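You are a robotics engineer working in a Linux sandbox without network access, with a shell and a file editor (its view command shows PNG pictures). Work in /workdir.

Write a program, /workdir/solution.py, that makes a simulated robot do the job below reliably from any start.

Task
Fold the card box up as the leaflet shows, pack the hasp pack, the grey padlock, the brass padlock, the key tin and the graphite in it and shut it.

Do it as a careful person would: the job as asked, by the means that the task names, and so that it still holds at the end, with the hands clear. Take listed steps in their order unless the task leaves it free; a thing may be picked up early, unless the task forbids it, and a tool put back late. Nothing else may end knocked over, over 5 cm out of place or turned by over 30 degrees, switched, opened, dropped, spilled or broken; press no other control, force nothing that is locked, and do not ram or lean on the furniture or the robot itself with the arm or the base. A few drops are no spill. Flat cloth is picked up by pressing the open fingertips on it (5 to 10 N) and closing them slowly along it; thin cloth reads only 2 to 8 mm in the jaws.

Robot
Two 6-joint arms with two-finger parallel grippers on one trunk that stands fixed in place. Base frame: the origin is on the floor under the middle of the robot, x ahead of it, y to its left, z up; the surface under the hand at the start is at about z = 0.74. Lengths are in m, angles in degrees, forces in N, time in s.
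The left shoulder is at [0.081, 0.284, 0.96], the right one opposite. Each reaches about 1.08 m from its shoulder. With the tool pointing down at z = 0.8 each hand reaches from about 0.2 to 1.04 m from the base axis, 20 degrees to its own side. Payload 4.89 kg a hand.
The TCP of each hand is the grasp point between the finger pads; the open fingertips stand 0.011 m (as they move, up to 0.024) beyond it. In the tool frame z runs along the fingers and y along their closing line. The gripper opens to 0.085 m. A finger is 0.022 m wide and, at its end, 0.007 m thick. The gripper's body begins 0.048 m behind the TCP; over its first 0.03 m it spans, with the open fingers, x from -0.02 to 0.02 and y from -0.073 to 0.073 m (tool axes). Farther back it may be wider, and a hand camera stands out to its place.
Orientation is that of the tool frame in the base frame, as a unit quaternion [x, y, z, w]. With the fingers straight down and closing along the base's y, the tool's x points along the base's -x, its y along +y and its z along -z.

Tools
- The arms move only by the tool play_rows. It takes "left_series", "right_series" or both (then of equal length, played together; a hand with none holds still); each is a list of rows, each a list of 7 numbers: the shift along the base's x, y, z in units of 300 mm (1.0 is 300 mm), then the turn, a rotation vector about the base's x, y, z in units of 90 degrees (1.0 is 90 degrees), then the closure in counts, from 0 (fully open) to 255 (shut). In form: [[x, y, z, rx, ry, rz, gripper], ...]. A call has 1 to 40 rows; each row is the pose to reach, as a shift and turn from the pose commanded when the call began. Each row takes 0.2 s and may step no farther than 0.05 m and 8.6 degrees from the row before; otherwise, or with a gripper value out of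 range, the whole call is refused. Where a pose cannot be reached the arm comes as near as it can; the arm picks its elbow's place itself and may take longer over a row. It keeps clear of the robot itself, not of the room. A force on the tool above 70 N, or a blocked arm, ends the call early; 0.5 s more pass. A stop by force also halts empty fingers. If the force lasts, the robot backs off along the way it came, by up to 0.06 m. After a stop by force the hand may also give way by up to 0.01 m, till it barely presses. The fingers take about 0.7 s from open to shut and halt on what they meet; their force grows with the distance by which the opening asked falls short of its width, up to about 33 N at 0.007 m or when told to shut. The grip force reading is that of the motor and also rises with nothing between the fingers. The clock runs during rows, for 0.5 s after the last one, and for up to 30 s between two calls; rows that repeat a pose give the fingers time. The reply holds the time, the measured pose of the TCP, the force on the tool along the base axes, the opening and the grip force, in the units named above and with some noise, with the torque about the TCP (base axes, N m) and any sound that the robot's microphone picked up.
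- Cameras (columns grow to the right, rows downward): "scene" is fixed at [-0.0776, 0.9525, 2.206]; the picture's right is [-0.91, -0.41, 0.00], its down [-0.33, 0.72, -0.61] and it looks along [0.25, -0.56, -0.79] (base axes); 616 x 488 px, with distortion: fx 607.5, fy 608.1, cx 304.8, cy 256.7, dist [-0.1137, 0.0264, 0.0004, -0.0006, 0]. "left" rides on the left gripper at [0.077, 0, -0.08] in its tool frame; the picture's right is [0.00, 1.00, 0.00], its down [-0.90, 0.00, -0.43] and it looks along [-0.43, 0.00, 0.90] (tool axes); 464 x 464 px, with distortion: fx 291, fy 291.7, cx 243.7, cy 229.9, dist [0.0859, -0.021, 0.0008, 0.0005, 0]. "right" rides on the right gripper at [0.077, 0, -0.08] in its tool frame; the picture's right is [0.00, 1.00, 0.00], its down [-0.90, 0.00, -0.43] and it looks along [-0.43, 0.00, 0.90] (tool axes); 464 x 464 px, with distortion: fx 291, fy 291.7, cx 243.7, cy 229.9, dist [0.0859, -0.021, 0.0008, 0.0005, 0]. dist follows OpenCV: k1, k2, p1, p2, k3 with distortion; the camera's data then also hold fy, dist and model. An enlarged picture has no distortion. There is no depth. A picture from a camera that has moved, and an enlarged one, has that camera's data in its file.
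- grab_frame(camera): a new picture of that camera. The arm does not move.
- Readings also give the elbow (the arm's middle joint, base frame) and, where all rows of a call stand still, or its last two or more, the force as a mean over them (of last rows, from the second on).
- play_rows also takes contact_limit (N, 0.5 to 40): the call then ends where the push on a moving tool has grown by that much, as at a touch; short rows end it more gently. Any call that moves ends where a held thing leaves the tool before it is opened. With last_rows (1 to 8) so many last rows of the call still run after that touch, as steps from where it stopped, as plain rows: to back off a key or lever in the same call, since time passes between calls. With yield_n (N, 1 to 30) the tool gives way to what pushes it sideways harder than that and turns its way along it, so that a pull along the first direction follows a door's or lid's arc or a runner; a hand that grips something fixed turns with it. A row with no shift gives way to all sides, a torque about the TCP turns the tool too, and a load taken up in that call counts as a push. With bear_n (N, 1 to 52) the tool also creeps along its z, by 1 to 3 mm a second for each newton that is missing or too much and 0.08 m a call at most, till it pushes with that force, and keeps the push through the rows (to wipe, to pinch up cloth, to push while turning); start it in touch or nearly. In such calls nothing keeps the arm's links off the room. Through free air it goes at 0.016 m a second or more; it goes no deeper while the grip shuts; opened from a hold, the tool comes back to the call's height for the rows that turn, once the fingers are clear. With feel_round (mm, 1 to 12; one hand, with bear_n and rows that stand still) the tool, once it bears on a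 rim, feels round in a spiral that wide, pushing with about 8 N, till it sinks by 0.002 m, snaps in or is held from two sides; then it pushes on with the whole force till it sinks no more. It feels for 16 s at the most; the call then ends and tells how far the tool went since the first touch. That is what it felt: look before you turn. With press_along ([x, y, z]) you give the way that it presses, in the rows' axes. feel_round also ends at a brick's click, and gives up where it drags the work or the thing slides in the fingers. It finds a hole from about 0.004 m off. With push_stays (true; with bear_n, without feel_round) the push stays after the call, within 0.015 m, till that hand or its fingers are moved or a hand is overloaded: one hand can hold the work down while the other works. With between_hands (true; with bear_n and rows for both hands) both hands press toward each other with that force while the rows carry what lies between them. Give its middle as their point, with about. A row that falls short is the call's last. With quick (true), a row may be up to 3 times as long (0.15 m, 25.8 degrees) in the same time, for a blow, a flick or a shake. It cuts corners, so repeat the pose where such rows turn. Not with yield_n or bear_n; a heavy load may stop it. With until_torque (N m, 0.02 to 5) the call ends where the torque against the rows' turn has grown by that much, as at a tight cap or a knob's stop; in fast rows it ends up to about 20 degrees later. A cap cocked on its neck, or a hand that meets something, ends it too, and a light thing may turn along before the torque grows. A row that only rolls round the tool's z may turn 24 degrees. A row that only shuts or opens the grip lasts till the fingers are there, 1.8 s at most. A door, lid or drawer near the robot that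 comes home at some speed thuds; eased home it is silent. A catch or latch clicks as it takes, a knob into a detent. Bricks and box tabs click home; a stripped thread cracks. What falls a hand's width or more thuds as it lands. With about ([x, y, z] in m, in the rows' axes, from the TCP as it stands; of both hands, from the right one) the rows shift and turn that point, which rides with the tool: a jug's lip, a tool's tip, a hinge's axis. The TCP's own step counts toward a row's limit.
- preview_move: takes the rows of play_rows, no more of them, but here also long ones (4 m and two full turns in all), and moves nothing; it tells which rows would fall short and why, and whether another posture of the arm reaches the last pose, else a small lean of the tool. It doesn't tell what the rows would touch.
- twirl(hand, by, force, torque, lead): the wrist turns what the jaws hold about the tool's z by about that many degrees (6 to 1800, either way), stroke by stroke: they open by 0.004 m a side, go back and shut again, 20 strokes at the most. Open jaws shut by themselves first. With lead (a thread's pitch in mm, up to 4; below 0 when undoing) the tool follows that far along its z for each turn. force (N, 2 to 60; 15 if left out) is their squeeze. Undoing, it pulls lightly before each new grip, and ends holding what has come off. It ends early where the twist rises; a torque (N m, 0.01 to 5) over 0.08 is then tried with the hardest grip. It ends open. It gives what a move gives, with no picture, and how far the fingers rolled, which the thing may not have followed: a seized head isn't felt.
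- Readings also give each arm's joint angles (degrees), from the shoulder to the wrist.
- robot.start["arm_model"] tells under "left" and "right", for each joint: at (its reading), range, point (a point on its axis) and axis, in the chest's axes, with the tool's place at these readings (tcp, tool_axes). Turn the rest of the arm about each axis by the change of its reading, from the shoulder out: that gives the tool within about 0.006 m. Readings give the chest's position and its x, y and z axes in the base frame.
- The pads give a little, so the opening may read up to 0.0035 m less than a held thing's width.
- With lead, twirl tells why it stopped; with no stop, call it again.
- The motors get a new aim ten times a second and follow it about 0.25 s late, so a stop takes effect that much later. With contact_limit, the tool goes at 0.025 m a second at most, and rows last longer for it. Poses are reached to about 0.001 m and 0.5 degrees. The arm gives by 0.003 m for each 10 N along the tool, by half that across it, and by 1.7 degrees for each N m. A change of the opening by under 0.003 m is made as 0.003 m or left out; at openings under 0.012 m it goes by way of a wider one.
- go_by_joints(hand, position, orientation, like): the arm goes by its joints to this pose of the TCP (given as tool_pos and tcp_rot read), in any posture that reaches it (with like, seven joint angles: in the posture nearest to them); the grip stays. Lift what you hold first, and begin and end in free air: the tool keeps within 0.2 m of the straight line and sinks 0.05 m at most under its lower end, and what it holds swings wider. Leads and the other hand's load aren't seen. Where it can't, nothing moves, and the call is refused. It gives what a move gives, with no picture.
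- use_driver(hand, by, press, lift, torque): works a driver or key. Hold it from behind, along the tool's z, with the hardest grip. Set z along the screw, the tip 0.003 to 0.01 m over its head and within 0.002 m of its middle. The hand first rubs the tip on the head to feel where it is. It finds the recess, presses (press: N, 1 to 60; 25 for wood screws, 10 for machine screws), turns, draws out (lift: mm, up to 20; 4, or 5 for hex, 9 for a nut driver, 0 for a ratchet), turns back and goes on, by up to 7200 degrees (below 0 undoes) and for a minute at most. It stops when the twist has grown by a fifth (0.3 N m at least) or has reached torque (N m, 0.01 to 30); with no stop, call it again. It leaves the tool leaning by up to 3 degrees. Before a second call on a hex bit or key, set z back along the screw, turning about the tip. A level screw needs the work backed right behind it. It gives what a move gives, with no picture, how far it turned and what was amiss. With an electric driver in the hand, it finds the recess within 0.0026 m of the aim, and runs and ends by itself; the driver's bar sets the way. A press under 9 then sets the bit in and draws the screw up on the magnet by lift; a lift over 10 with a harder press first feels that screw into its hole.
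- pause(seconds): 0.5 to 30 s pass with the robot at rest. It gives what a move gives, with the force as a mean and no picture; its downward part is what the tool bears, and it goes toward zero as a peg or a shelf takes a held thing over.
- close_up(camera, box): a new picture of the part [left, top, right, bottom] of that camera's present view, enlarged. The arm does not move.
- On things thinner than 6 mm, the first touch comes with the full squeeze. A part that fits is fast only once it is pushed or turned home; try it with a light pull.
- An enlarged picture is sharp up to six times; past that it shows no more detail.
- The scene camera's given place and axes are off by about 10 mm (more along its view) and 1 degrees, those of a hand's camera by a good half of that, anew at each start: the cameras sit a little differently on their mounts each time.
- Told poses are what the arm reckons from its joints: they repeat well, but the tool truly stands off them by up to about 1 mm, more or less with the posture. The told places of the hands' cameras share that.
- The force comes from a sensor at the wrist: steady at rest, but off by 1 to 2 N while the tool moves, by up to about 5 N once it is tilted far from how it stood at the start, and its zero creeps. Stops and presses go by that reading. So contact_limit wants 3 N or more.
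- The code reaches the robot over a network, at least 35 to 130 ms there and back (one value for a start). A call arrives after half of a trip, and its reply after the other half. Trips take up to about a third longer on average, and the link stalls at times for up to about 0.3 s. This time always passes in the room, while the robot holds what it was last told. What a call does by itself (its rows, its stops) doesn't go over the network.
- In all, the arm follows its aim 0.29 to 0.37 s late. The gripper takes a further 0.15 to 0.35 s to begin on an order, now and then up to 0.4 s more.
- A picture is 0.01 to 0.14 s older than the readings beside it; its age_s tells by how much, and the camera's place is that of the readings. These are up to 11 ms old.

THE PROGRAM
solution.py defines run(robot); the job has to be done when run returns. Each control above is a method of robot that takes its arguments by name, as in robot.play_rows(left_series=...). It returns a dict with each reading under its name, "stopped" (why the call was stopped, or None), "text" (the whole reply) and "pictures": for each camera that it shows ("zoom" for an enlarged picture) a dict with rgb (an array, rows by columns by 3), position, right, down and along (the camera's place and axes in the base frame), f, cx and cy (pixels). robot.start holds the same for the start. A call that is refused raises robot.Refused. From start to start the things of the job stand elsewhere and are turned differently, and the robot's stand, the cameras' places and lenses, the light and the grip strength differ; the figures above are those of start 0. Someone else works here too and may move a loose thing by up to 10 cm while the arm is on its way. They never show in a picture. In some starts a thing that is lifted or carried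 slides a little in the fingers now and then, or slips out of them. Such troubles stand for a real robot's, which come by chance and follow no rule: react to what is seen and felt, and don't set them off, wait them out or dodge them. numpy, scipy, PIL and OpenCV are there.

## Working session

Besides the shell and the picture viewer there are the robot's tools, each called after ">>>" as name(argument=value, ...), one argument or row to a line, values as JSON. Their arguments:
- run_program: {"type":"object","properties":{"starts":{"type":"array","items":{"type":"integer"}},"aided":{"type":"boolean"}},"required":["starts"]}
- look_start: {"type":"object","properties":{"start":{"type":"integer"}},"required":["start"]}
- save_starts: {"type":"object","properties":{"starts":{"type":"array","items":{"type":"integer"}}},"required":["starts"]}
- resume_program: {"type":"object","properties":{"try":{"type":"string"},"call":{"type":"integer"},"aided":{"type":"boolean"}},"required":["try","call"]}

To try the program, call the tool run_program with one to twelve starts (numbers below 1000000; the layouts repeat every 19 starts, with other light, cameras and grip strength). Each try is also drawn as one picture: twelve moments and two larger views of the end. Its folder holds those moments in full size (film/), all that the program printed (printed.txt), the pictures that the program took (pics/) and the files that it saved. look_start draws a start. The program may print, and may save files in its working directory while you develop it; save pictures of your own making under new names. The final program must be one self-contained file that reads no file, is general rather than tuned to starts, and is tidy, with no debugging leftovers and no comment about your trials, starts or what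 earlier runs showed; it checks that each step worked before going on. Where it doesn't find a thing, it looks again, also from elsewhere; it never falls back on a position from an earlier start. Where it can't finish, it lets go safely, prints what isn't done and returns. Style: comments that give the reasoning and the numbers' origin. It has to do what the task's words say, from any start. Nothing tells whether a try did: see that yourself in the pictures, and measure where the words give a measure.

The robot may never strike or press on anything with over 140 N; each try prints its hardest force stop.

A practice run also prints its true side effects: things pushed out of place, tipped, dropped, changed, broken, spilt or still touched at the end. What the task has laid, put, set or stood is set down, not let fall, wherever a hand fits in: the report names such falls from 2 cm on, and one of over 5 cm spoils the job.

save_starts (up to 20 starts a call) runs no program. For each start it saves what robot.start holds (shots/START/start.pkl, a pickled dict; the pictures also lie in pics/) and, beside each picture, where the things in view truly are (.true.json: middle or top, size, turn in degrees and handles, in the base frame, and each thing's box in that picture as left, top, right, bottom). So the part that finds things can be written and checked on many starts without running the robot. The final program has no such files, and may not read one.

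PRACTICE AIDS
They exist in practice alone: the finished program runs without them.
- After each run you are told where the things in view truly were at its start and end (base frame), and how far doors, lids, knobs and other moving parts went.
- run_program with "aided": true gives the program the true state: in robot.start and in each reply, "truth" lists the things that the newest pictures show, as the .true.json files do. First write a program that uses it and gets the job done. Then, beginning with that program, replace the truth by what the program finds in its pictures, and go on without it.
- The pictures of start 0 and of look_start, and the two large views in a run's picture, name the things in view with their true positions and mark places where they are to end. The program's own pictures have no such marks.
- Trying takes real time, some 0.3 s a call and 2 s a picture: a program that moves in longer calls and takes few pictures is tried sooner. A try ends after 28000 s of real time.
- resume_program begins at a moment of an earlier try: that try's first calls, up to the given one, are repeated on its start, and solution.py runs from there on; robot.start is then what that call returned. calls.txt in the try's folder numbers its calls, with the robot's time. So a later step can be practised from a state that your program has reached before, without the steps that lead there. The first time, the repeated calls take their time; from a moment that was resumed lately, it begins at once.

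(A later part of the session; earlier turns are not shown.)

```bash
cd /workdir && cat src/c_box.py src/f_job.py src/dev1.py
```

```text
def band(*rows):
    """An outline that is symmetric in x, from its (half width, y) rows."""
    return [(x, y) for x, y in rows] + [(-x, y) for x, y in rows[::-1]]


# The flat blank, measured in the box's frame. For each panel: the panel that it hangs on, a point on its
# crease, the way out from that crease, and its outline. The card is 3 mm thick and bends about its middle.
CARD = 3.0
PANELS = {
    "floor": (None, (0, 0), (0, 1), band((101.3, -89), (101.3, 89))),
    "front wall": ("floor", (0, 89), (0, 1), band((102.5, 89), (102.5, 137.9))),
    "wall top": ("front wall", (0, 137.9), (0, 1), band((100, 137.9), (99.6, 144.7))),
    "inner wall": ("wall top", (0, 144.7), (0, 1), band((99.6, 144.7), (96.5, 193))),
    "back wall": ("floor", (0, -89), (0, -1), band((102.5, -138.4), (102.5, -89))),
    "lid": ("back wall", (0, -138.4), (0, -1), band((97.5, -307), (97.5, -138.4))),
    "tuck": ("lid", (0, -307), (0, -1), band((80.5, -348), (92.5, -307))),
}
SIDES = {"far": 1, "near": -1}
PANELS.update({
    f"{side} {name}": (parent.format(side), np.multiply(point, (s, 1)), np.multiply(out, (s, 1)),
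                       np.multiply(outline, (s, 1)))
    for side, s in SIDES.items() for name, parent, point, out, outline in (
        ("side", "floor", (101.3, 0), (1, 0), [(101.3, -86), (150.8, -86), (150.8, 86), (101.3, 86)]),
        ("front ear", "{} side", (0, 86), (0, 1), [(104, 86), (149, 86), (149, 125), (139, 146), (104, 146)]),
        ("back ear", "{} side", (0, -86), (0, -1), [(104, -86), (149, -86), (149, -123), (139, -143), (104, -143)]),
        ("wing", "lid", (97.5, 0), (1, 0), [(97.5, -144.5), (108, -148), (120, -159.5), (130, -173.5),
                                            (138.3, -191), (138.3, -285), (97.5, -301)]))})


def folded(angles):
    """Each panel's corners (face, corner, xyz) in the box's frame, with the creases at these angles."""
    moves, corners = {None: (np.eye(3), np.zeros(3))}, {}
    for name, (parent, point, out, outline) in PANELS.items():
        R, t = moves[parent]
        pivot = np.array([*point, CARD / 2])
        bent = R @ turn(np.array([out[1], -out[0], 0]) * np.radians(angles.get(name, 0)))
        moves[name] = bent, R @ pivot + t - bent @ pivot
        flat = np.array([[(x, y, z) for x, y in outline] for z in (0, CARD)])
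        corners[name] = flat @ bent.T + moves[name][1]
    return corners


class Frame:
    """The box's own frame: origin on the table under the middle of its floor, y toward the front wall
    and x toward the side that is farther from the robot. The blank is symmetric in x, so a blank that
    lies turned round simply gets a mirrored frame."""

    def __init__(self, x, y, heading, mirrored=None):
        self.origin, self.heading = np.array([x, y, TABLE]), heading
        front = np.array([*ray(heading), 0])
        self.mirrored = bool(front[1] < 0) if mirrored is None else mirrored
        self.axes = np.array([np.cross(front, UP) * (-1 if self.mirrored else 1), front, UP])

    def moved(self, dx, dy, degrees):
        return Frame(*(self.origin[:2] + (dx, dy)), self.heading + np.radians(degrees), self.mirrored)

    def point(self, p):
        return self.origin + np.asarray(p, float) @ self.axes

    def vector(self, v):
        return np.asarray(v, float) @ self.axes

    def local(self, p):
        return (np.asarray(p, float) - self.origin) @ self.axes.T

    def pose(self, tip, camera, lean=(0, 0), gap=0):
        """The pose with the middle of the fingertips at `tip`, the hand leaning toward x and y by
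        `lean` (degrees) and its camera on the side `camera`."""
        fingers = -self.vector([*np.tan(np.radians(lean)), 1])
        R = axes(fingers, self.vector([*camera, 0]))
        return Pose(self.point(tip) - R[:, 2] * tip_reach(gap), R, gap)


def sweep(a, b, step):
    return np.radians(np.linspace(a, b, int(abs(b - a) / step) + 2))


def ray(angle):
    return np.array([np.cos(angle), np.sin(angle)])


class Job:
    def __init__(self, robot):
        self.rig = Rig(robot)
        self.dev = Dev(self)
        self.locate()
        self.front, self.back = HANDS[::-1] if self.box.mirrored else HANDS

    def locate(self):
        self.box = true_frame(truth(self.rig.robot))

    def go(self, ways, **options):
        stop = self.rig.move(ways, **options)
        if stop:
            raise Trouble(stop)

    def wait(self, seconds):
        self.rig.reply = self.rig.robot.pause(seconds=seconds)

    def over(self, pose, height=110):
        return pose.moved(UP * max(0, self.box.origin[2] + height - pose.tip[2]))

    def travel(self, goals, height=110):
        """Up, across and down to the goals: together where there is room, else in turn or round each other."""
        up = {h: self.over(self.rig.aim[h], height) for h in goals}
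        down = {h: [self.over(goal, height), goal] for h, goal in goals.items()}
        direct = {h: [up[h]] + down[h] for h in goals}
        options = [[direct]]
        if len(goals) == 2:
            options += [[{h: direct[h]} for h in order] for order in (HANDS, HANDS[::-1])]
        for aside in (70, 150):
            out = {h: np.array([0, aside if h == "left" else -aside, 0]) for h in goals}
            options.append([{h: [up[h], up[h].moved(out[h])] for h in goals},
                            {h: [down[h][0].moved(out[h])] for h in goals}, down])
        best, most = None, 0
        for stages in options:
            try:
                room = self.rig.clearance(stages)
            except Trouble:
                continue
            if room > most + 2:
                best, most = stages, room
            if room > 20:
                break
        if best is None:
            raise Trouble("no free way was found for the arms")
        for ways in best:
            self.go(ways)

    def press(self, hand, against=None, newtons=45):
        aim = self.rig.aim[hand]
        down = aim.moved(-UP * (aim.tip[2] - self.box.origin[2] + 2))
        self.go({hand: [down]}, step=2)
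        hold = dict(bear_n=newtons, press_along=[0, 0, -1], push_stays=True)
        self.go({hand: [down]}, rest=2, **hold)
        self.rig.settle(hand)
        side = self.rig.force(hand) * (1, 1, 0)
        want = np.zeros(3) if against is None else -7 * self.box.vector([*against, 0])
        self.go({hand: [self.rig.aim[hand].moved((side - want) / 3)]}, rest=1, **hold)
        log('   hold', self.box.axes @ side, self.box.axes @ self.rig.force(hand))
        self.rig.settle(hand)

    def release(self, hand):
        goal = self.rig.aim[hand].moved(UP * 25)
        if self.rig.move({hand: [goal]}, step=13, rest=1):
            self.go({hand: [goal]}, step=13, rest=1)
        self.rig.settle(hand)

    def shift(self, goal):
        hand = self.front
        def hold(box, z, gap):
            return box.pose((0, 85.6, z), (-1, 0), gap=gap)
        self.travel({hand: hold(self.box, 25, 34)})
        self.go({hand: [hold(self.box, 25, 5)]}, rest=3)
        self.go({hand: [hold(self.box, 26, 5), hold(goal, 26, 5), hold(goal, 25, 5)]}, step=15, rest=1)
        self.dev.show('shifted')
        self.go({hand: [hold(goal, 25, 34)]}, rest=3)
        self.go({hand: [hold(goal, 75, 34)]}, step=25)
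        self.locate()
        log('   now', self.box.origin, np.degrees(self.box.heading), 'goal', goal.origin, np.degrees(goal.heading))

    def flap_pose(self, hinge, out, camera):
        def at(outward, height, gap=0):
            return self.box.pose([*(np.array(hinge) + np.array(out) * outward), height], camera, gap=gap)
        return at

    def pry(self, hand, at, length, angle=80):
        out = unit(at(1, 0).p - at(0, 0).p)
        reach = length - 8
        zero = self.rig.force(hand)
        self.go({hand: [at(length + 9, 3)]}, step=4)
        self.go({hand: [at(length + 9, -1.5)]}, step=1, rest=1)
        table = -1.5 + max(0.3 * (self.rig.force(hand) - zero)[2], 0.5)
        log('   table', round(table,1), self.box.axes @ self.rig.force(hand))
        for _ in range(3):
            self.go({hand: [at(5.7 + reach, table - 0.5)]}, step=4)
            push = (self.rig.force(hand) - zero) @ out
            edge = (self.rig.measured(hand).p - at(5.7, 0).p) @ out
            log('   push', round(push, 1), round(reach,1), self.box.axes @ self.rig.force(hand), 'edge', round(edge,1))
            if push > 12.5:
                break
            reach -= min(4, (15 - push) / 1.7)
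        slid = edge + 1.5 - length
        way = []
        for a in sweep(3, angle, 6):
            short = np.interp(np.degrees(a), [15, 50], [length + slid - reach, 3])
            sink = np.interp(np.degrees(a), [10, 50], [0, 5])
            way.append(at(5.7 + slid + (length - short) * np.cos(a) + 1.5 * np.sin(a), table + (length - 1) * np.sin(a) - sink))
        self.go({hand: way}, step=8)
        self.dev.show('pried', cams=[hand])
        return slid

    def crease(self, hand, at, length, slid, peak, hold):
        def pushing(a):
            if a < np.pi / 2:
                return at(*(length * ray(a) + (slid + 13.5, -15)))
            normal = ray(a - np.pi / 2)
            corner = min([(-5.7, 0), (-12.7, 6.5)], key=lambda c: normal @ c)
            return at(*((slid, 1.5) + (length - 11) * ray(a) + 1.5 * normal - corner))

        self.go({hand: [at(length * 0.6, length - 4), at(length + 10, length - 8), at(length + 16, 6)]}, step=12)
        self.dev.show('off', cams=[hand])
        self.go({hand: [pushing(a) for a in sweep(30, peak, 10)]}, step=12, rest=1)
        if hold:
            self.wait(hold)
        self.dev.show('peak', cams=[hand])
        self.go({hand: [pushing(a) for a in sweep(peak, 75, 15)] + [at(length * 0.5 + 18, length + 12)]}, step=12)

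    def side(self, s):
        worker, holder = (self.front, self.back)[::s]
        at = self.flap_pose((s * 101.3, s * (25 if s > 0 else 60)), (s, 0), (0, s))
        self.travel({holder: self.box.pose((-s * 45, -s * (45 if s > 0 else 10), 10), (0, -s), (0, -s * 15), 50), worker: at(58.5, 10)})
        self.press(holder, (s, 0))
        slid = self.pry(worker, at, 49.5)
        self.crease(worker, at, 49.5, slid, 156, 10)
        self.release(holder)
        self.dev.show('side')

    def ear(self, hand, s, e):
        def at(inner, outer, y, z=16):
            return self.box.pose((s * (inner + outer) / 2, e * y, z), (0, e), (8 * (s < 0), 0), outer - inner)
        self.travel({hand: at(145, 197, 126)}, 75)
        self.go({hand: [at(100, 152, 132), at(75, 127, 122), at(66, 118, 104), at(64, 116, 72)]}, step=12)
        self.go({hand: [at(77, 104, 66)]}, rest=3)
        self.go({hand: [at(77, 104, 48)]}, step=8, rest=1)
        self.dev.show('ear peak', cams=[hand])
        self.go({hand: [at(77, 104, 70), at(66, 116, 76), at(66, 116, 104), at(66, 116, 112, 75)]}, step=14)
        self.dev.show('ear', hand)

    def front_ears(self):
        self.locate()
        self.travel({self.back: self.box.pose((0, -60, 10), (0, -1), (0, -12), 60),
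                     self.front: self.box.pose((0, 140, 110), (0, 1))})
        self.press(self.back, (0, 1))
        for s in (1, -1):
            self.ear(self.front, s, 1)

    def front_wall(self):
        hand = self.front
        self.locate()
        at = self.flap_pose((0, 141.3), (0, 1), (-1, 0))
        self.travel({hand: at(61, 10)}, 80)
        self.pry(hand, at, 52, 85)

        self.go({hand: [at(35, 52), at(55, 50), at(66, 16)]}, step=12)
        self.dev.show('off', cams=[hand])
        self.roll()

    def roll(self):
        hand = self.front

        def jaws(inner, outer):
            (y, z), across = np.add(inner, outer) / 2, np.subtract(outer, inner)
            lean = -np.degrees(np.arctan2(across[1], across[0]))
            return self.box.pose((-45, y, z), (-1, 0), (0, lean), np.linalg.norm(across))

        def touch(wall, top, total):
            wall, top, total = np.radians([wall, wall + top, total])
            hinge = np.array([89, 1.5]) + 48.9 * ray(wall) + 6.8 * ray(top)
            normal = ray(total - np.pi / 2)
            if total < np.radians(95):
                return hinge + 48 * ray(total) + (13.5, -15)
            corner = min([(0, 0), (-5.7, 0), (-12.7, 6.5)], key=lambda c: normal @ c)
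            return hinge + 35 * ray(total) + 1.5 * normal - corner

        def backing(wall, height):
            return 89 + (height - 1.5) / np.tan(np.radians(wall)) + 2, height

        self.go({hand: [jaws((207, 16), (207, 16))]})
        way = [touch(*a) for a in ((0, 10, 40), (3, 15, 60), (10, 20, 78), (20, 22, 94), (35, 23, 115), (55, 24, 140), (70, 22, 162))]
        self.go({hand: [jaws(p, p) for p in way]}, step=10)
        self.dev.show('up', cams=[hand])
        tip = way[-1] - (4, 0)
        self.go({hand: [jaws(tip, (130, 62)), jaws(tip, (122, 40)), jaws(tip, backing(72, 38))]}, step=5, rest=2)
        self.dev.show('open', hand)
        way = [jaws(touch(*a[:3]), backing(90, a[3])) for a in
               ((90, 22, 182, 36), (90, 22, 197, 32), (90, 22, 215, 28), (90, 25, 232, 24), (90, 32, 247, 20), (90, 45, 260, 17))]
        self.go({hand: way + [jaws((79.5, 16), (90.5, 16))]}, step=3, rest=3)
        self.dev.show('rolled', hand)
        log('    gap', self.rig.aim[hand].gap, self.rig.opening(hand), self.rig.reply[hand + '_gripper_force'])
        self.release(self.back)
        top = lambda z: self.box.pose((60, 84, z), (0, -1), (14, -22))
        self.travel({self.back: top(66)}, 75)
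        self.dev.show('over', self.back)
        for z, gap in ((46, 11), (46, 0), (42, 0), (38, 0), (38, 11), (38, 0)):
            if gap != self.rig.aim[hand].gap:
                self.go({hand: [self.rig.aim[hand].moved(gap=gap)]}, rest=2)
            else:
                self.go({self.back: [top(z)]}, step=3, rest=1)
            log(z, gap, self.box.local(self.rig.measured(self.back).tip), self.rig.opening(hand), {k: v for k, v in self.rig.reply.items() if not k.startswith(('left', 'right', 'chest', 'text', 'truth', 'pic'))})
            self.dev.show('press', cams=[hand])
        self.go({hand: [self.rig.aim[hand].moved(gap=30)]}, rest=3)
        self.dev.show('opened', cams=[hand])
        self.go({hand: [jaws((70, 90), (100, 90))], self.back: [top(90)]}, step=10)
        self.dev.show('free', True)

    def back_ears(self):
        self.locate()
        self.travel({self.front: self.box.pose((0, 35, 10), (0, 1), (0, 12), 60),
                     self.back: self.box.pose((0, -140, 110), (0, -1))})
        self.press(self.front)
        for s in (1, -1):
            self.ear(self.back, s, -1)
        self.release(self.front)

    def wing(self, s):
        self.locate()
        at = self.flap_pose((s * 97.5, -205), (s, 0), (0, 1))
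        self.travel({'right': self.box.pose((-s * 25, -287, 10), (0, -1), (0, -20), 50), 'left': at(50, 10)})
        self.press('right', (s, 0))
        self.crease('left', at, 41, self.pry('left', at, 41), 164, 10)
        self.dev.show('wing', 'left')
        self.release('right')

    def tuck(self):
        hand = self.back
        self.locate()
        at = self.flap_pose((0, -307), (0, -1), (-1, 0))
        self.travel({self.front: self.box.pose((0, -175, 10), (0, 1), (0, 20), 60), hand: at(50, 10)})
        self.press(self.front, (0, -1))
        self.crease(hand, at, 41, self.pry(hand, at, 41), 100, 0)
        self.dev.show('tuck', hand)
        self.release(self.front)

    def back_wall(self):
        hand = self.back
        self.locate()

        def held(wall, tuck, gap=0, depth=18):
            a = np.radians(tuck)
            return self.box.pose(lid_point(wall, 0, 168.6 + depth * np.cos(a), depth * np.sin(a)), (-1, 0), (0, wall + tuck - 90), gap)
        self.travel({self.front: self.box.pose((0, -10, 16), (0, -1), (0, 35), 60), hand: held(0, 70, 30, 60)})
        self.press(self.front, newtons=15)
        self.go({hand: [held(0, 70, 30)]}, step=15)
        self.go({hand: [held(0, 70)]}, rest=1)
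        self.dev.show('pinched', hand)
        self.go({hand: [held(a, 70 - a / 5) for a in range(10, 91, 10)]}, step=20, rest=1)
        self.dev.show('raised', True)
        self.wait(6)
        self.go({hand: [held(a, 52 + (90 - a) / 3) for a in range(80, 39, -10)]}, step=20)
        self.go({hand: [held(40, 69, 40)]}, rest=2)
        self.go({hand: [held(40, 69, 40, 80)]})
        self.release(self.front)
        self.dev.show('free')

    def pack(self, name):
        hand = 'left'
        width, body, place, along = ITEMS[name]
        t = truth(self.rig.robot)[name]
        yaw = np.radians(t['yaw'])
        ex, ey = np.array([*ray(yaw), 0]), np.array([*ray(yaw + np.pi / 2), 0])
        long = ey if 'padlock' in name else ex
        foot = np.array([*t['centre'][:2], t['foot_top_z'][0]]) * 1000 - body * long
        self.locate()
        target = self.box.point([*place, 3])
        camera = self.box.vector([*along, 0])
        best = None
        for sign in (1, -1):
            R0, R1 = axes(-UP, sign * long), axes(-UP, sign * camera)
            lift = UP * (3.5 + tip_reach(width))
            pick, put = Pose(foot + lift, R0, width + 22), Pose(target + lift, R1, width - 4)
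            cost = np.linalg.norm(rotvec(R0.T @ self.rig.aim[hand].R)) + np.linalg.norm(rotvec(R0.T @ R1))
            try:
                self.rig.clearance([{hand: [self.over(pick), pick, self.over(put), put]}])
            except Trouble:
                continue
            if best is None or cost < best[0]:
                best = cost, pick, put
        _, pick, put = best
        self.travel({hand: pick}, 80)
        self.go({hand: [pick.moved(gap=width - 4)]}, rest=3)
        log('   grip', name, self.rig.opening(hand), self.rig.reply[hand + '_gripper_force'])
        self.go({hand: [self.over(pick.moved(gap=width - 4), 75)]}, step=20, rest=2, carrying=True)
        log('   weight', self.rig.force(hand))
        self.go({hand: [self.over(put, 75), put.moved(UP * 8)]}, step=25, carrying=True)
        self.go({hand: [put]}, step=2, rest=1)
        self.go({hand: [put.moved(gap=width + 8)]}, rest=3)
        self.go({hand: [self.over(put.moved(gap=width + 8), 75)]}, step=25)
        t = truth(self.rig.robot, [hand]).get(name)
        log('   put', t and (self.box.local(np.array(t['centre']) * 1000), t['yaw'], t['tilt']))


ITEMS = {"hasp pack": (38, 0, (-34, 33), (1, 0)), "grey padlock": (45, 13.5, (-52, -22), (0, -1)),
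         "brass padlock": (40, 13, (8, -22), (0, -1)), "key tin": (46, 0, (52, 36), (0, 1)),
         "graphite": (26, 0, (62, -33), (0, 1))}


def lid_point(wall, lid, along, inward=0):
    wall, total = np.radians([wall, wall + lid])
    out, z = 49.4 * ray(wall) + along * ray(total) + inward * ray(total + np.pi / 2)
    return np.array([0, -89 - out, 1.5 + z])


def shut(self):
    hand, front = self.back, self.front

    def pushing(wall, total, along, lean):
        tip = lid_point(wall, total - wall, along, -1.5 - 9 * abs(np.sin(np.radians(total + lean))))
        return self.box.pose(tip, (0, 1), (0, -lean))

    def steering(total, tuck, down):
        a = np.radians(tuck)
        point = lid_point(90, total - 90, 168.6 + down * np.cos(a) + 1.5 * np.sin(a), down * np.sin(a) - 1.5 * np.cos(a))
        return self.box.pose(point + (0, 3, -5), (-1, 0), (0, 60))
    self.locate()
    self.travel({hand: self.box.pose((0, -310, 90), (0, 1), (0, -55)), front: self.box.pose((0, 135, 88), (-1, 0), (0, 60))}, 130)
    self.dev.show('under', hand)
    for way in (((45, 45, 150, 55), (55, 55, 140, 55), (70, 75, 120, 55), (85, 95, 100, 55), (90, 115, 85, 50), (90, 130, 78, 45), (90, 145, 72, 42), (90, 158, 70, 40)),):
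        self.go({hand: [pushing(*a) for a in way]}, step=12, rest=1)
        self.dev.show(f'T{way[-1][1]}', front)
    for a in ((158, 65, 33), (158, 85, 26), (158, 104, 22)):
        self.go({front: [steering(*a)]}, step=5, rest=1)
        self.dev.show(f'tuck{a[1]}', front)
    for total, down in ((163, 20), (169, 17)):
        self.go({hand: [pushing(90, total + 2, 70, 40)], front: [steering(total, 104, down)]}, step=5, rest=1)
        self.dev.show(f'T{total}', front)
    self.go({front: [self.rig.aim[front].moved(self.box.vector((0, 30, 10)))]}, step=8)
    self.dev.show('away', front)
    for total in (176, 181, 184):
        self.go({hand: [pushing(90, total, 70, 40)]}, step=3, rest=1)
        self.dev.show(f'T{total}')
        if self.rig.force(hand)[2] > 25:
            break
    self.wait(5)
    self.go({hand: [self.rig.aim[hand].moved(UP * 80)]}, step=8)
    self.dev.show('let go', hand)
    self.wait(10)
    self.dev.show('later', 'scene')

import pickle, time
np.set_printoptions(precision=1,suppress=True,linewidth=200)
LOG=open('log.txt','w')
def log(*a): print(*a,file=LOG,flush=True)
def MODEL(robot): return robot.start.get('arm_model') or ARM_MODEL
NAMES={'':'base','lid':'lid','lid flap':'tuck'}
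def truth(robot,cams=('scene','left','right')):
    d={}
    for c in cams:
        for t in robot.grab_frame(camera=c).get('truth',[]): d[t['name']]=t
    return d
def true_frame(d):
    ps=[];ls=[]
    L={'card box front wall':(0,89),'card box back wall':(0,-89),'card box left side':(101.3,0),'card box right side':(-101.3,0)}
    for n,l in L.items():
        if n in d: ps.append(d[n]['pivot'][:2]); ls.append(l)
    if 'card box' in d: ps.append(d['card box']['centre'][:2]); ls.append((0,0))
    if 'card box lid' in d and 'card box back wall' in d and abs(d['card box back wall']['now'])<3:
        ps.append(d['card box lid']['pivot'][:2]); ls.append((0,-138.4))
        if abs(d['card box lid']['now'])<3: ps.append(d['card box lid']['centre'][:2]); ls.append((0,-222.7))
    P=np.array(ps)@[1,1j]*1000; Lc=np.array(ls)@[1,1j]
    r=np.sum((P-P.mean())*np.conj(Lc-Lc.mean())); r/=abs(r); o=P.mean()-r*Lc.mean()
    return Frame(o.real,o.imag,np.angle(r)+np.pi/2)
class Dev:
    def __init__(s,job): s.job=job; s.k=0; s.known={}
    def show(s,tag,pic=False,cams=('scene','left','right')):
        j=s.job; g=j.rig; d=truth(g.robot,cams); out=[]
        for n,t in d.items():
            if n.startswith('card box') and 'now' in t:
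                m=n[9:]; m=NAMES.get(m) or ''.join(w[0] for w in m.split())
                if abs(t['now']-s.known.get(m,0))>.7: out.append(f"{m}={t['now']:.0f}"); s.known[m]=t['now']
        b=d.get('card box'); B=j.box
        pos='' if b is None else f"at{B.local(np.array(b['centre'])*1000)} tilt{b['tilt']}"
        log(f"[{g.reply['clock']:.0f}s]",tag,'FL',B.axes@g.force('left'),'FR',B.axes@g.force('right'),pos,' '.join(out),(g.reply['stopped'] or '')[:90],*[l for l in g.reply['text'].split('\n') if 'sound' in l or 'heard' in l or 'click' in l])
        if pic: s.pic(tag,None if pic is True else pic)
        return d
    def pic(s,tag,cam=None,at=(0,0,30),half=190):
        j=s.job; r=j.rig.robot
        for c in ([cam] if isinstance(cam,str) else cam or ['left','right']):
            p=r.grab_frame(camera=c)['pictures'][c]; im=p['rgb']
            if c=='scene':
                v=j.box.point(at)/1000-p['position']; z=v@p['along']; u=v@p['right']/z*p['f']+p['cx']; w=v@p['down']/z*p['f']+p['cy']; h=half/1000/z*p['f']
                im=r.close_up(camera='scene',box=[int(max(0,u-h)),int(max(0,w-h*.79)),int(min(616,u+h)),int(min(488,w+h*.79))])['pictures']['zoom']['rgb']
            im=np.array(im); cv2.putText(im,tag+' '+c,(5,22),0,.7,(255,0,0),2)
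            cv2.imwrite(f'dbg{s.k:02d}.jpg',im[...,::-1]); s.k+=1
```

```bash
cd /workdir && cat src/d_eyes.py src/e_items.py
```

```text
class Camera:
    """What is learnt about a hand camera: the error of its mount (mm and degrees) and its colour cast."""

    def __init__(self):
        self.mount, self.gains = np.zeros(6), np.ones(3, np.float32)


class View:
    """One picture of a hand camera. Colours are judged by their shares of blue and green against red,
    which shade and exposure leave alone: blue is 0.2 of red on the wooden table, 0.6 on card, 1 on paper."""
    CARD_TINT = np.array([1, 0.82, 0.6])

    def __init__(self, picture, camera):
        self.picture, self.mount = picture, camera.mount
        self.rgb = np.asarray(picture["rgb"], np.float32) * camera.gains
        red, green, blue = np.moveaxis(cv2.GaussianBlur(self.rgb, (0, 0), 0.7) + 4, 2, 0)
        self.red, self.green, self.blue = red, green / red, blue / red
        warm = (red > 30) & (self.blue < 0.78) & (self.green < 0.95)
        self.card = np.where(warm, np.clip((self.blue - 0.4) / 0.1, -1, 1), 0).astype(np.float32)
        # The open fingers fill the picture's two lower corners.
        rows, columns = np.indices(red.shape)
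        self.free = (rows < picture["cy"] + 45) | (abs(columns - picture["cx"]) < 90)

    def cast(self, box):
        """The gains that give the flat blank the card's usual tint."""
        on = (self.cover(box, folded({})) > 0) & (self.card > 0)
        return self.CARD_TINT / (1, np.median(self.green[on]), np.median(self.blue[on]))

    def camera(self, mount=None):
        """The camera's place and axes (rows), put right by the error of its mount (mm and degrees)."""
        mount = self.mount if mount is None else mount
        told = np.array([self.picture[key] for key in ("right", "down", "along")])
        return np.array(self.picture["position"]) * 1000 + mount[:3] @ told, turn(np.radians(mount[3:])) @ told

    def pixels(self, points, mount=None):
        place, camera = self.camera(mount)
        x, y, z = np.moveaxis((points - place) @ camera.T, -1, 0)
        # What lies beside or behind the camera is put well outside the picture.
        z = np.maximum(z, np.hypot(x, y) / 1.6 + 1e-6)
        x, y = x / z, y / z
        k1, k2, p1, p2, k3 = self.picture["dist"]
        r2 = x * x + y * y
        scale = 1 + r2 * (k1 + r2 * (k2 + r2 * k3))
        u = x * scale + 2 * p1 * x * y + p2 * (r2 + 2 * x * x)
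        v = y * scale + 2 * p2 * x * y + p1 * (r2 + 2 * y * y)
        return np.stack([u * self.picture["f"] + self.picture["cx"], v * self.picture["fy"] + self.picture["cy"]], -1)

    @staticmethod
    def read(image, pixels):
        """The image's values at these pixels (rows, columns, 2); 0 outside the picture."""
        return cv2.remap(image.astype(np.float32), pixels.astype(np.float32), None, cv2.INTER_LINEAR)

    def on_plane(self, pixels, height):
        place, camera = self.camera()
        p = self.picture
        K = np.array([[p["f"], 0, p["cx"]], [0, p["fy"], p["cy"]], [0, 0, 1]])
        flat = cv2.undistortPoints(np.asarray(pixels, float).reshape(-1, 1, 2), K, np.array(p["dist"]))[:, 0]
        rays = np.column_stack([flat, np.ones(len(flat))]) @ camera
        return place + rays * ((height - place[2]) / rays[:, 2:])

    def cover(self, box, corners, fine=1):
        """Where the box would show in this picture."""
        mask = np.zeros(np.multiply(self.card.shape, fine), np.uint8)
        for panel in corners.values():
            rim = np.linspace(panel, np.roll(panel, -1, 1), 4).reshape(-1, 3)
            outline = (self.pixels(box.point(rim)) + 0.5) * fine - 0.5
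            cv2.fillConvexPoly(mask, cv2.convexHull(np.round(outline * 16).astype(np.int32)), 1, shift=4)
        return mask


class Plan:
    """A square grid on a level plane, to lay pictures out as seen from straight above."""

    def __init__(self, centre, half, cell, height=TABLE):
        self.corner, self.cell = np.subtract(centre[:2], half), cell
        steps = np.arange(0, 2 * half, cell)
        x, y = np.meshgrid(self.corner[0] + steps, self.corner[1] + steps)
        self.points = np.stack([x, y, np.full(x.shape, height)], -1)

    def draw(self, view, image):
        return view.read(image, view.pixels(self.points))

    def best(self, evidence, stamps):
        """The (score, place, key) of the stamp that gathers the most evidence. Stamps have their origin
        in the middle."""
        found = []
        for key, stamp in stamps:
            _, score, _, cell = cv2.minMaxLoc(cv2.filter2D(evidence, -1, stamp, borderType=cv2.BORDER_CONSTANT))
            found.append((score, self.corner + np.array(cell) * self.cell, key))
        return max(found, key=lambda item: item[0])

    def stamp(self, outlines, half):
        """Convex outlines (mm about the origin) as an image."""
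        middle = int(half / self.cell)
        image = np.zeros((2 * middle + 1,) * 2, np.float32)
        for outline in outlines:
            cells = np.round((np.asarray(outline) / self.cell + middle) * 16).astype(np.int32)
            cv2.fillConvexPoly(image, cv2.convexHull(cells), 1, shift=4)
        return image


def search_box(views, box, angles, swing):
    """The box's rough place: its shape, as the first view's camera would see it on the table, is tried
    everywhere and turned by up to `swing` degrees."""
    plan = Plan(box.origin, 520, 5)
    evidence = np.clip(sum(plan.draw(view, view.card) for view in views), -1, 1)
    eye, corners = views[0].camera()[0], folded(angles)

    def shadow(frame, panel):
        rays = frame.point(panel.reshape(-1, 3)) - eye
        return (eye + rays * (TABLE - eye[2]) / rays[:, 2:] - frame.origin)[:, :2]

    frames = [box.moved(0, 0, degrees) for degrees in np.arange(-swing, swing + 1, 3)]
    _, place, frame = plan.best(evidence, ((f, plan.stamp([shadow(f, p) for p in corners.values()], 420))
                                           for f in frames))
    return Frame(*place, frame.heading, box.mirrored)


def rim_points(corners):
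    """Points all round each panel (face, point, xyz), with each edge's direction and its panel's middle."""
    points, along, middles = [], [], []
    for name, panel in corners.items():
        outline = np.array(PANELS[name][3])
        for i in range(len(outline)):
            count = int(np.linalg.norm(outline[i] - outline[i - 1]) / 7)
            share = (np.arange(1, count) / max(count, 1))[None, :, None]
            points.append(panel[:, i - 1, None] + share * (panel[:, i] - panel[:, i - 1])[:, None])
            along += [unit(panel[0, i] - panel[0, i - 1])] * share.size
            middles += [panel.mean((0, 1))] * share.size
    return np.concatenate(points, 1), np.array(along), np.array(middles)


def match_rim(view, box, angles, reach):
    """Pairs the box's outline with the border between card and table, up to `reach` pixels away. Gives the
    points' indices in rim_points, the pixels found and the normals there, and how many points were tried."""
    corners = folded(angles)
    points, along, middles = rim_points(corners)
    faces = view.pixels(box.point(points))
    run = view.pixels(box.point(points[0] + along)) - faces[0]
    normals = run[:, ::-1] * (1, -1) / (np.linalg.norm(run, axis=1, keepdims=True) + 1e-9)
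    normals *= np.sign(np.sum(normals * (faces.mean(0) - view.pixels(box.point(middles))), 1))[:, None]
    face = np.argmax(np.sum(faces * normals, 2), 0)
    at = faces[face, np.arange(len(face))]

    def across(image, offsets):
        return view.read(image, at[:, None] + normals[:, None] * np.asarray(offsets)[:, None])

    outer = across(view.cover(box, corners), [2.5, 4, 6]).max(1) < 0.5
    steps = np.arange(-reach - 3, reach + 3.1, 0.5)
    card, blue = across(view.card, steps), across(view.blue, steps)
    # An edge has card 1.5 to 3 pixels before it and wood as far behind it; of several, the nearest counts.
    last = len(steps) - 12
    before = np.min([card[:, k:k + last] for k in range(4)], 0)
    behind = np.max([card[:, k:k + last] for k in range(9, 13)], 0)
    clean = (before > 0.3) & (behind < -0.3)
    start = np.argmin(np.where(clean, np.abs(steps[6:6 + last]), np.inf), 1)
    window = np.take_along_axis(blue, start[:, None] + np.arange(13), 1)
    inside, outside = window[:, :3].mean(1, keepdims=True), window[:, -3:].mean(1, keepdims=True)
    share = np.clip((window - outside) / np.maximum(inside - outside, 0.05), 0, 1)
    offset = steps[start] + 0.5 * (share.sum(1) - 0.5)
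    tried = outer & (np.abs(across(view.card, [-4, 4])).min(1) > 0.3)
    good = np.flatnonzero(outer & clean.any(1))
    return (face[good], good), (at + normals * offset[:, None])[good], normals[good], np.count_nonzero(tried)


def fit_box(views, box, angles, loose=(), calibrate=False):
    """Fits the box's place, and the angles of the `loose` creases, to its outline in the views. With
    `calibrate` the errors of the cameras' mounts are fitted too. Also gives how many outline points
    agree, and what share that is of those in view."""
    mounts = list({id(view.mount): view.mount for view in views}.values()) if calibrate else []
    # What each unknown may be off by; for a mount it is the stated 5 mm (more along the view) and 0.5 degrees.
    spread = np.r_[10, 10, 3, [10] * len(loose), [5, 5, 8, 0.5, 0.5, 0.5] * len(mounts)]

    def unpack(x):
        bent = {**angles, **{name: angles.get(name, 0) + change for name, change in zip(loose, x[3:])}}
        return box.moved(*x[:3]), bent, dict(zip(map(id, mounts), x[3 + len(loose):].reshape(-1, 6)))

    def misses(x, matches):
        frame, bent, errors = unpack(x)
        points = frame.point(rim_points(folded(bent))[0] if loose else rim)
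        return np.concatenate([np.sum((view.pixels(points[index], errors.get(id(view.mount))) - found) * normals, 1)
                               for view, (index, found, normals, _) in zip(views, matches)])

    x, rim = np.zeros(len(spread)), rim_points(folded(angles))[0]
    for reach in (14, 8, 4, 3):
        matches = [match_rim(view, *unpack(x)[:2], reach) for view in views]
        x = least_squares(lambda x: np.r_[misses(x, matches), 0.5 * x / spread], x, x_scale=spread,
                          loss="cauchy", f_scale=reach / 6, max_nfev=12).x
        for mount in mounts:
            mount[:] = unpack(x)[2][id(mount)]
    agree = np.count_nonzero(np.abs(misses(x, matches)) < 1.5)
    return *unpack(x)[:2], agree, agree / max(sum(match[3] for match in matches), agree, 1)


class Room:
    """What the box and the hands have to keep to: the table's top, the leaflet and the green board."""
    LEAN = np.radians(28)                       # the leaflet leans back by this much
    HEIGHT, DEPTH, WIDTH = 265, 193, 420        # and its stand measures this
    ITEM_TOP = 30                               # the board with the things on it

    def __init__(self, views):
        plan, raised = (Plan((520, -50), 620, 2, TABLE + height) for height in (0, 11))

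        def seen(plan, masks):
            union = np.max([plan.draw(view, mask & view.free) > 0.5 for view, mask in zip(views, masks)], 0)
            return cv2.morphologyEx(union.astype(np.uint8), cv2.MORPH_OPEN, np.ones((5, 5))) > 0

        wood = seen(plan, [view.card < -0.5 for view in views])
        card = seen(plan, [view.card > 0.5 for view in views])
        paper = seen(plan, [(view.blue > 0.78) & (view.green < 1.1) & (view.red > 90) for view in views])
        green = seen(raised, [view.green > np.maximum(1.0, view.blue + 0.15) for view in views])
        # The leaflet's foot is where, going away from the robot, table or card gives way to paper.
        foot = plan.points[paper & ~np.roll(paper, 1, 1) & np.roll(wood | card, 5, 1) & np.roll(wood | card, 9, 1)]
        if wood.sum() < 10000 or len(foot) < 50 or green.sum() < 1000:
            raise Trouble("the table, the leaflet or the board was not found")
        self.top = ConvexHull(plan.points[wood][:, :2]).equations
        _, labels, stats, _ = cv2.connectedComponentsWithStats(green.astype(np.uint8))
        cells = raised.points[labels == 1 + np.argmax(stats[1:, cv2.CC_STAT_AREA])][:, :2]
        middle, size, degrees = cv2.minAreaRect(cells.astype(np.float32))
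        self.board, self.board_half = np.array(middle), np.array(size) / 2 + 5
        self.board_axes = ray(np.radians([degrees, degrees + 90])).T
        self.set_leaflet(foot[(foot[:, 0] > plan.points[wood][:, 0].min() + 250) & (self.from_board(foot) > 20), :2])

    def set_leaflet(self, points):
        lines = [(normal, distance) for normal in ray(np.radians(np.arange(-35, 35, 0.5))).T
                 for distance in points[::8] @ normal]
        points = max((points[abs(points @ normal - distance) < 3] for normal, distance in lines), key=len)
        self.back = unit([1, -np.polyfit(points[:, 1], points[:, 0], 1)[0]])
        self.foot = np.mean(points @ self.back) - 4     # the sheet's lower edge stands a little proud
        self.across = np.array([-self.back[1], self.back[0]])
        # An end that was hidden may lie as far out as the leaflet's width allows.
        low, high = np.percentile(points @ self.across, [1, 99])
        self.ends = min(low, high - self.WIDTH), max(high, low + self.WIDTH)

    def on_table(self, points):
        return -(points[..., :2] @ self.top[:, :2].T + self.top[:, 2]).max(-1)

    def from_leaflet(self, points):
        """Distance from the leaflet's stand; like the next one it errs low and is negative inside."""
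        behind, height = points[..., :2] @ self.back - self.foot, points[..., 2] - TABLE
        across = points[..., :2] @ self.across
        return np.max([height * np.sin(self.LEAN) - behind * np.cos(self.LEAN), height - self.HEIGHT,
                       behind - self.DEPTH, self.ends[0] - across, across - self.ends[1]], 0)

    def from_board(self, points):
        beside = (np.abs((points[..., :2] - self.board) @ self.board_axes.T) - self.board_half).max(-1)
        return np.maximum(beside, points[..., 2] - TABLE - self.ITEM_TOP)


class Item:
    """A thing to pack. Its own x runs along its length, on a padlock toward the shackle; the jaws close
    across its width. Sizes are those of its body (mm), hues in degrees."""

    def __init__(self, name, size, hues, place, along, shackle=0, disc=False):
        self.name, self.hues, self.place, self.along = name, hues, place, along
        self.length, self.width, self.height = size
        self.shackle, self.disc = shackle, disc
        corners = ray(np.radians(np.arange(0, 360, 20))).T if disc else [(1, 1), (1, -1), (-1, -1), (-1, 1)]
        self.body = np.multiply(corners, size[:2]) / 2
        foot, top, out = self.length / 2, self.length / 2 + shackle, 0.37 * self.width
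        bars = [[(foot, out), (top - 9, out), (top - 9, out - 6), (foot, out - 6)],
                [(top - 9, out), (top, out - 11), (top, 0), (top - 6, 0), (top - 11, out - 6)]]
        self.bars = [np.multiply(bar, (1, s)) for bar in bars for s in (1, -1)] if shackle else []

    def evidence(self, view):
        """+1 for the thing's own colour and -1 for others. Glare and lettering only add white, so hue
        tells the things apart, and white counts a little for any of them."""
        hue, colour, light = np.moveaxis(cv2.cvtColor(cv2.GaussianBlur(view.rgb, (0, 0), 0.8), cv2.COLOR_RGB2HSV), 2, 0)
        pale = colour < 0.17
        if self.hues:
            # Card, at a hue of 33, is the only dull colour that comes close to one of theirs.
            own = (hue > self.hues[0]) & (hue < self.hues[1]) & ~pale & ((abs(hue - 33) > 9) | (colour > 0.55))
        else:
            own = pale & (light > 40) & (light < 215)
        return np.select([own, pale & (light > 150), pale], [1, 0.4, -0.2], -1) * view.free

    def find(self, view, near, reach, room):
        """Its foot's middle and its heading, within `reach` of the point `near`; None if it is not there."""
        evidence, eye = self.evidence(view), view.camera()[0]
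        foot, heading, span = np.array(near, float), 0, 0 if self.disc else 180 if self.shackle else 90
        for cell, step in ((2, 6), (1, 1)):
            plan = Plan(foot, reach + 70, cell, foot[2] + self.height)
            # Seen from aside, the thing's foot peeps out from under its top, toward the camera.
            peep = (eye - foot)[:2] * self.height / (eye - foot)[2]
            seen = np.where((room.on_table(plan.points) > 0) & (room.from_leaflet(plan.points) > 0),
                            plan.draw(view, evidence), -1).astype(np.float32)
            score, place, heading = plan.best(seen, ((a, self.stamp(plan, a, peep)) for a in
                                                     heading + np.radians(np.arange(-span, span + 1, step))))
            foot[:2], reach, span = place, 0, min(span, 6)
        return (foot, heading, score) if score > 0.6 else None

    def stamp(self, plan, heading, peep):
        """The thing's shape less a border round it, scaled so that a perfect match gives 1.5."""
        R = turn(UP * heading)[:2, :2].T
        body = plan.stamp([np.vstack([self.body @ R, self.body @ R + peep])], 70)
        shape = np.maximum(body, plan.stamp([bar @ R + peep / 2 for bar in self.bars], 70))
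        border = cv2.dilate(shape, np.ones((3, 3)), iterations=6 // plan.cell) - shape
        return shape / shape.sum() - 0.5 * border / border.sum()

    def outline(self, foot, heading):
        flat = np.vstack([self.body, *self.bars])
        return foot + np.column_stack([flat, np.zeros(len(flat))]) @ turn(UP * heading).T


# In the order of packing. The places (box frame) leave room for the fingers between the things, and for
# the lid's wings and tuck along the walls.
ITEMS = [Item("hasp pack", (92, 38, 18), (195, 255), (-34, 33), (1, 0)),
         Item("grey padlock", (38, 45, 18), None, (-52, -22), (0, -1), shackle=27),
         Item("brass padlock", (33, 40, 16), (36, 66), (8, -22), (0, -1), shackle=26),
         Item("key tin", (46, 46, 18), (110, 165), (52, 36), (0, 1), disc=True),
         Item("graphite", (78, 26, 18), (-1, 20), (62, -33), (0, 1))]
```

```bash
cd /workdir && cat src/m.py tools/off.py tools/last.py tools/lay.py /tmp/c.py; ls runs | tail -30; ls v
```

```text
def run(robot):
    j=Job(robot); g=j.rig; data=[]
    def view(xy, side, z, tilt):
        side=np.array([*side,0.])
        R=axes(-UP*np.cos(np.radians(tilt))+side*np.sin(np.radians(tilt)), side)
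        return Pose(np.array([*xy,z])-R@(77,0,-80),R,85)
    def snap(tag,h):
        r=robot.grab_frame(camera=h); data.append((tag,h,r['pictures'][h],r.get('truth')))
    t0=time.time()
    try:
        goals={'left':view((520,170),(-1,0),1210,22),'right':view((520,-260),(-1,0),1210,22)}
        j.travel(goals,300); j.wait(0.5)
        snap('over','left'); snap('over','right')
        c=j.box.point((0,-60,0))[:2]
        for k,s in enumerate((1,-1)):
            j.travel({'right':view(c+(0,s*70),(0,s),1140,10)},290); snap('cal','right')
        j.travel({'right':view((400,-600),(-1,0),1140,10)},290)
        for k,s in enumerate((-1,1)):
            j.travel({'left':view(c+(0,s*70),(0,s),1140,10)},290); snap('cal','left')
        d=truth(robot,['scene']); d.update({t['name']:t for x in data for t in x[3]})
        b=np.array(d['shed set board']['centre'][:2])*1000
        j.travel({'left':view(b-(70,0),(-1,0),1000,0)},150); snap('board','left')
        b=np.array(d['grey padlock']['centre'][:2])*1000
        j.travel({'left':view(b-(77,0),(-1,0),920,0)},80); snap('item','left')
    except Trouble as e:
        log('TROUBLE',e)
    log(g.reply['clock'],time.time()-t0,t0)
    pickle.dump(data,open('data.pkl','wb'))
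import pickle,glob,json,numpy as np,types,sys
def load(st=17,files='[a-e]'):
    src=''.join(open(f).read() for f in sorted(glob.glob(f'/workdir/src/{files}_*.py')))
    src+=open('/workdir/src/dev1.py').read().replace("open('log.txt','w')","__import__('sys').stdout")
    g={}; exec(compile(src,'s','exec'),g); return types.SimpleNamespace(**g)
def start(st):
    s=pickle.load(open(f'/workdir/shots/{st}/start.pkl','rb')); d={}
    for f in sorted(glob.glob(f'/workdir/shots/{st}/pics/*.true.json')):
        j=json.load(open(f))
        for t in (j if isinstance(j,list) else j.get('things',j.get('truth'))): d[t['name']]=t
    return s,d
def survey(st):
    f=glob.glob(f'/workdir/runs/04[012]_start{st}/data.pkl')[0]
    D=pickle.load(open(f,'rb')); d={}
    for x in D[::-1]:
        for t in x[3] or []: d[t['name']]=t
    return D,{**start(st)[1],**d}
def world(S,st):
    D,d=survey(st); M={h:S.Camera() for h in S.HANDS}
    V=[S.View(p,M[h]) for tag,h,p,_ in D if tag in('over','cal')]
    B=S.search_box(V[1::-1],S.Frame(500,-150,0),{},180); B=S.Frame(*B.origin[:2],B.heading)
    B=S.fit_box(V,B,{},calibrate=True)[0]
    for h in M: M[h].gains[:]=np.mean([v.cast(B) for v in V[2:] if v.mount is M[h].mount],0)
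    V=[S.View(p,M[h]) for tag,h,p,_ in D if tag in('over','cal')]
    return B,S.Room(V+[S.View(start(st)[0]['pictures'][h],M[h]) for h in M]),M,D,d
def cached(S,st):
    b,r=pickle.load(open('/workdir/v/worlds.pkl','rb'))[st]
    B=S.Frame.__new__(S.Frame); B.__dict__.update(b); R=S.Room.__new__(S.Room); R.__dict__.update(r)
    M={h:S.Camera() for h in S.HANDS}
    for h,c in pickle.load(open('/workdir/v/cams.pkl','rb'))[st].items(): M[h].__dict__.update(c)
    return B,R,M
import sys,glob,cv2,numpy as np,os
d=sorted(glob.glob('/workdir/runs/*/'))[-1]
print(d,len(open(d+'calls.txt').readlines()),'calls'); print(open(d+'log.txt').read())
fs=sorted(glob.glob(d+'dbg*.jpg'))
if len(sys.argv)>1: fs=[fs[int(i)] for i in sys.argv[1:]]
fs=fs[-12:]
if fs:
    c=3 if len(fs)<=6 else 4; w,h=(464,440) if c==3 else (380,360)
    m=np.zeros((h*((len(fs)+c-1)//c),w*min(c,len(fs)),3),np.uint8)
    for k,f in enumerate(fs): m[k//c*h:k//c*h+h,k%c*w:k%c*w+w]=cv2.resize(cv2.imread(f),(w,h),interpolation=cv2.INTER_AREA)
    cv2.imwrite('/workdir/v/m.png',m)
os.system('date')
import sys; sys.path.insert(0,'/workdir/tools')
from off import *
import cv2
from cam import *
S=load()
half=[(0,193),(96,193),(98,140),(101,140),(101,90),(104,145),(140,145),(148,128),(151,86),(151,-86),(148,-122),(140,-142),(104,-142),(98,-140),(103,-150),(138.5,-190),(138.5,-285),(97.5,-300),(92,-307),(80,-348),(0,-348)]
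out=np.array(half+[(-x,y) for x,y in half[::-1]],float)
W=np.zeros((4*330,5*380,3),np.uint8)
for st in range(19):
    s,d=start(st); B=S.true_frame(d)
    p=s['pictures']['scene']
    # ortho: x 0.0..1.1 up, y +0.63..-0.63
    k=300.; xs=1.1-np.arange(330)/k; ys=0.55-np.arange(380)/k
    X,Y=np.meshgrid(xs,ys,indexing='ij'); P=np.stack([X,Y,np.full_like(X,.74)],-1)
    uv=project(p,P.reshape(-1,3)).reshape(330,380,2).astype(np.float32)
    im=cv2.remap(np.array(p['rgb']),uv[...,0],uv[...,1],cv2.INTER_LINEAR)[...,::-1].copy()
    px=lambda q:np.round(np.stack([(0.55-q[...,1])*k,(1.1-q[...,0])*k],-1)).astype(np.int32)
    cv2.polylines(im,[px(np.array([B.point([*o,0]) for o in out])/1000)],True,(255,0,0),1)
    for n in ('box leaflet','shed set board'):
        if n not in d: d[n]=dict(centre=[0,0,0],yaw=0,size=[0,0,0])
        t=d[n]; a=np.radians(t['yaw']); R=np.array([[np.cos(a),np.sin(a)],[-np.sin(a),np.cos(a)]])
        c=np.array([[1,1],[1,-1],[-1,-1],[-1,1]])*np.array(t['size'][:2])/2@R+t['centre'][:2]
        cv2.polylines(im,[px(c)],True,(0,0,255),1)
    for y in (.42,-.42): cv2.circle(im,tuple(int(v) for v in px(np.array([.06,y]))),int(.27*k),(0,255,255),1)
    cv2.putText(im,str(st),(3,20),0,.7,(255,255,255),2)
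    W[st//5*330:st//5*330+330,st%5*380:st%5*380+380]=im
    print(st,B.origin[:2].round(),round(np.degrees(B.heading)-90),'leaf',d['box leaflet']['centre'][:2],d['box leaflet']['yaw'],'board',d['shed set board']['centre'][:2],d['shed set board']['yaw'], [n for n in d if not n.startswith('card box') and n not in('box leaflet','shed set board','hasp pack','grey padlock','brass padlock','key tin','graphite')])
cv2.imwrite('/workdir/v/lay.png',W)
import sys,time; sys.path.insert(0,'/workdir/tools')
from off import *
S=load(); np.set_printoptions(precision=1,suppress=True,linewidth=220)
for st in range(19):
    B,R,M=cached(S,st); D,d=survey(st)
    for tag,h,p,tr in D:
        if (tag,h) not in (('board','left'),('over','left')): continue
        v=S.View(p,M[h]); s=''; t0=time.time()
        for it in S.ITEMS:
            t={x['name']:x for x in tr}.get(it.name,d[it.name]); a=np.radians(t['yaw']+(90 if it.shackle else 0))
            c=np.array(t['centre'][:2])*1000-S.ray(a)*it.shackle/2
            f=it.find(v,[*R.board,751],200,R)
            if f is None: s+=' |  none          '; continue
            per=360 if it.shackle else 180; e=0 if it.disc else (np.degrees(f[1]-a)+per/2)%per-per/2
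            s+=' | %4.1f %4.0f %.2f'%(np.linalg.norm(f[0][:2]-c),e,f[2])
        print('%2d'%st,tag[0],s,round(time.time()-t0,1))
029_start17
030_start17
031_start17
032_start17
033_start17
034_start17
035_start17
036_start17
037_start17
038_start17
039_start17
040_start0
040_start14
040_start6
040_start9
041_start1
041_start10
041_start11
041_start12
041_start13
041_start15
041_start2
041_start3
041_start4
041_start5
041_start7
041_start8
042_start16
042_start17
042_start18
blank.png
cams.pkl
items.png
lay.png
lay2.png
leaf.png
m.png
worlds.pkl
```

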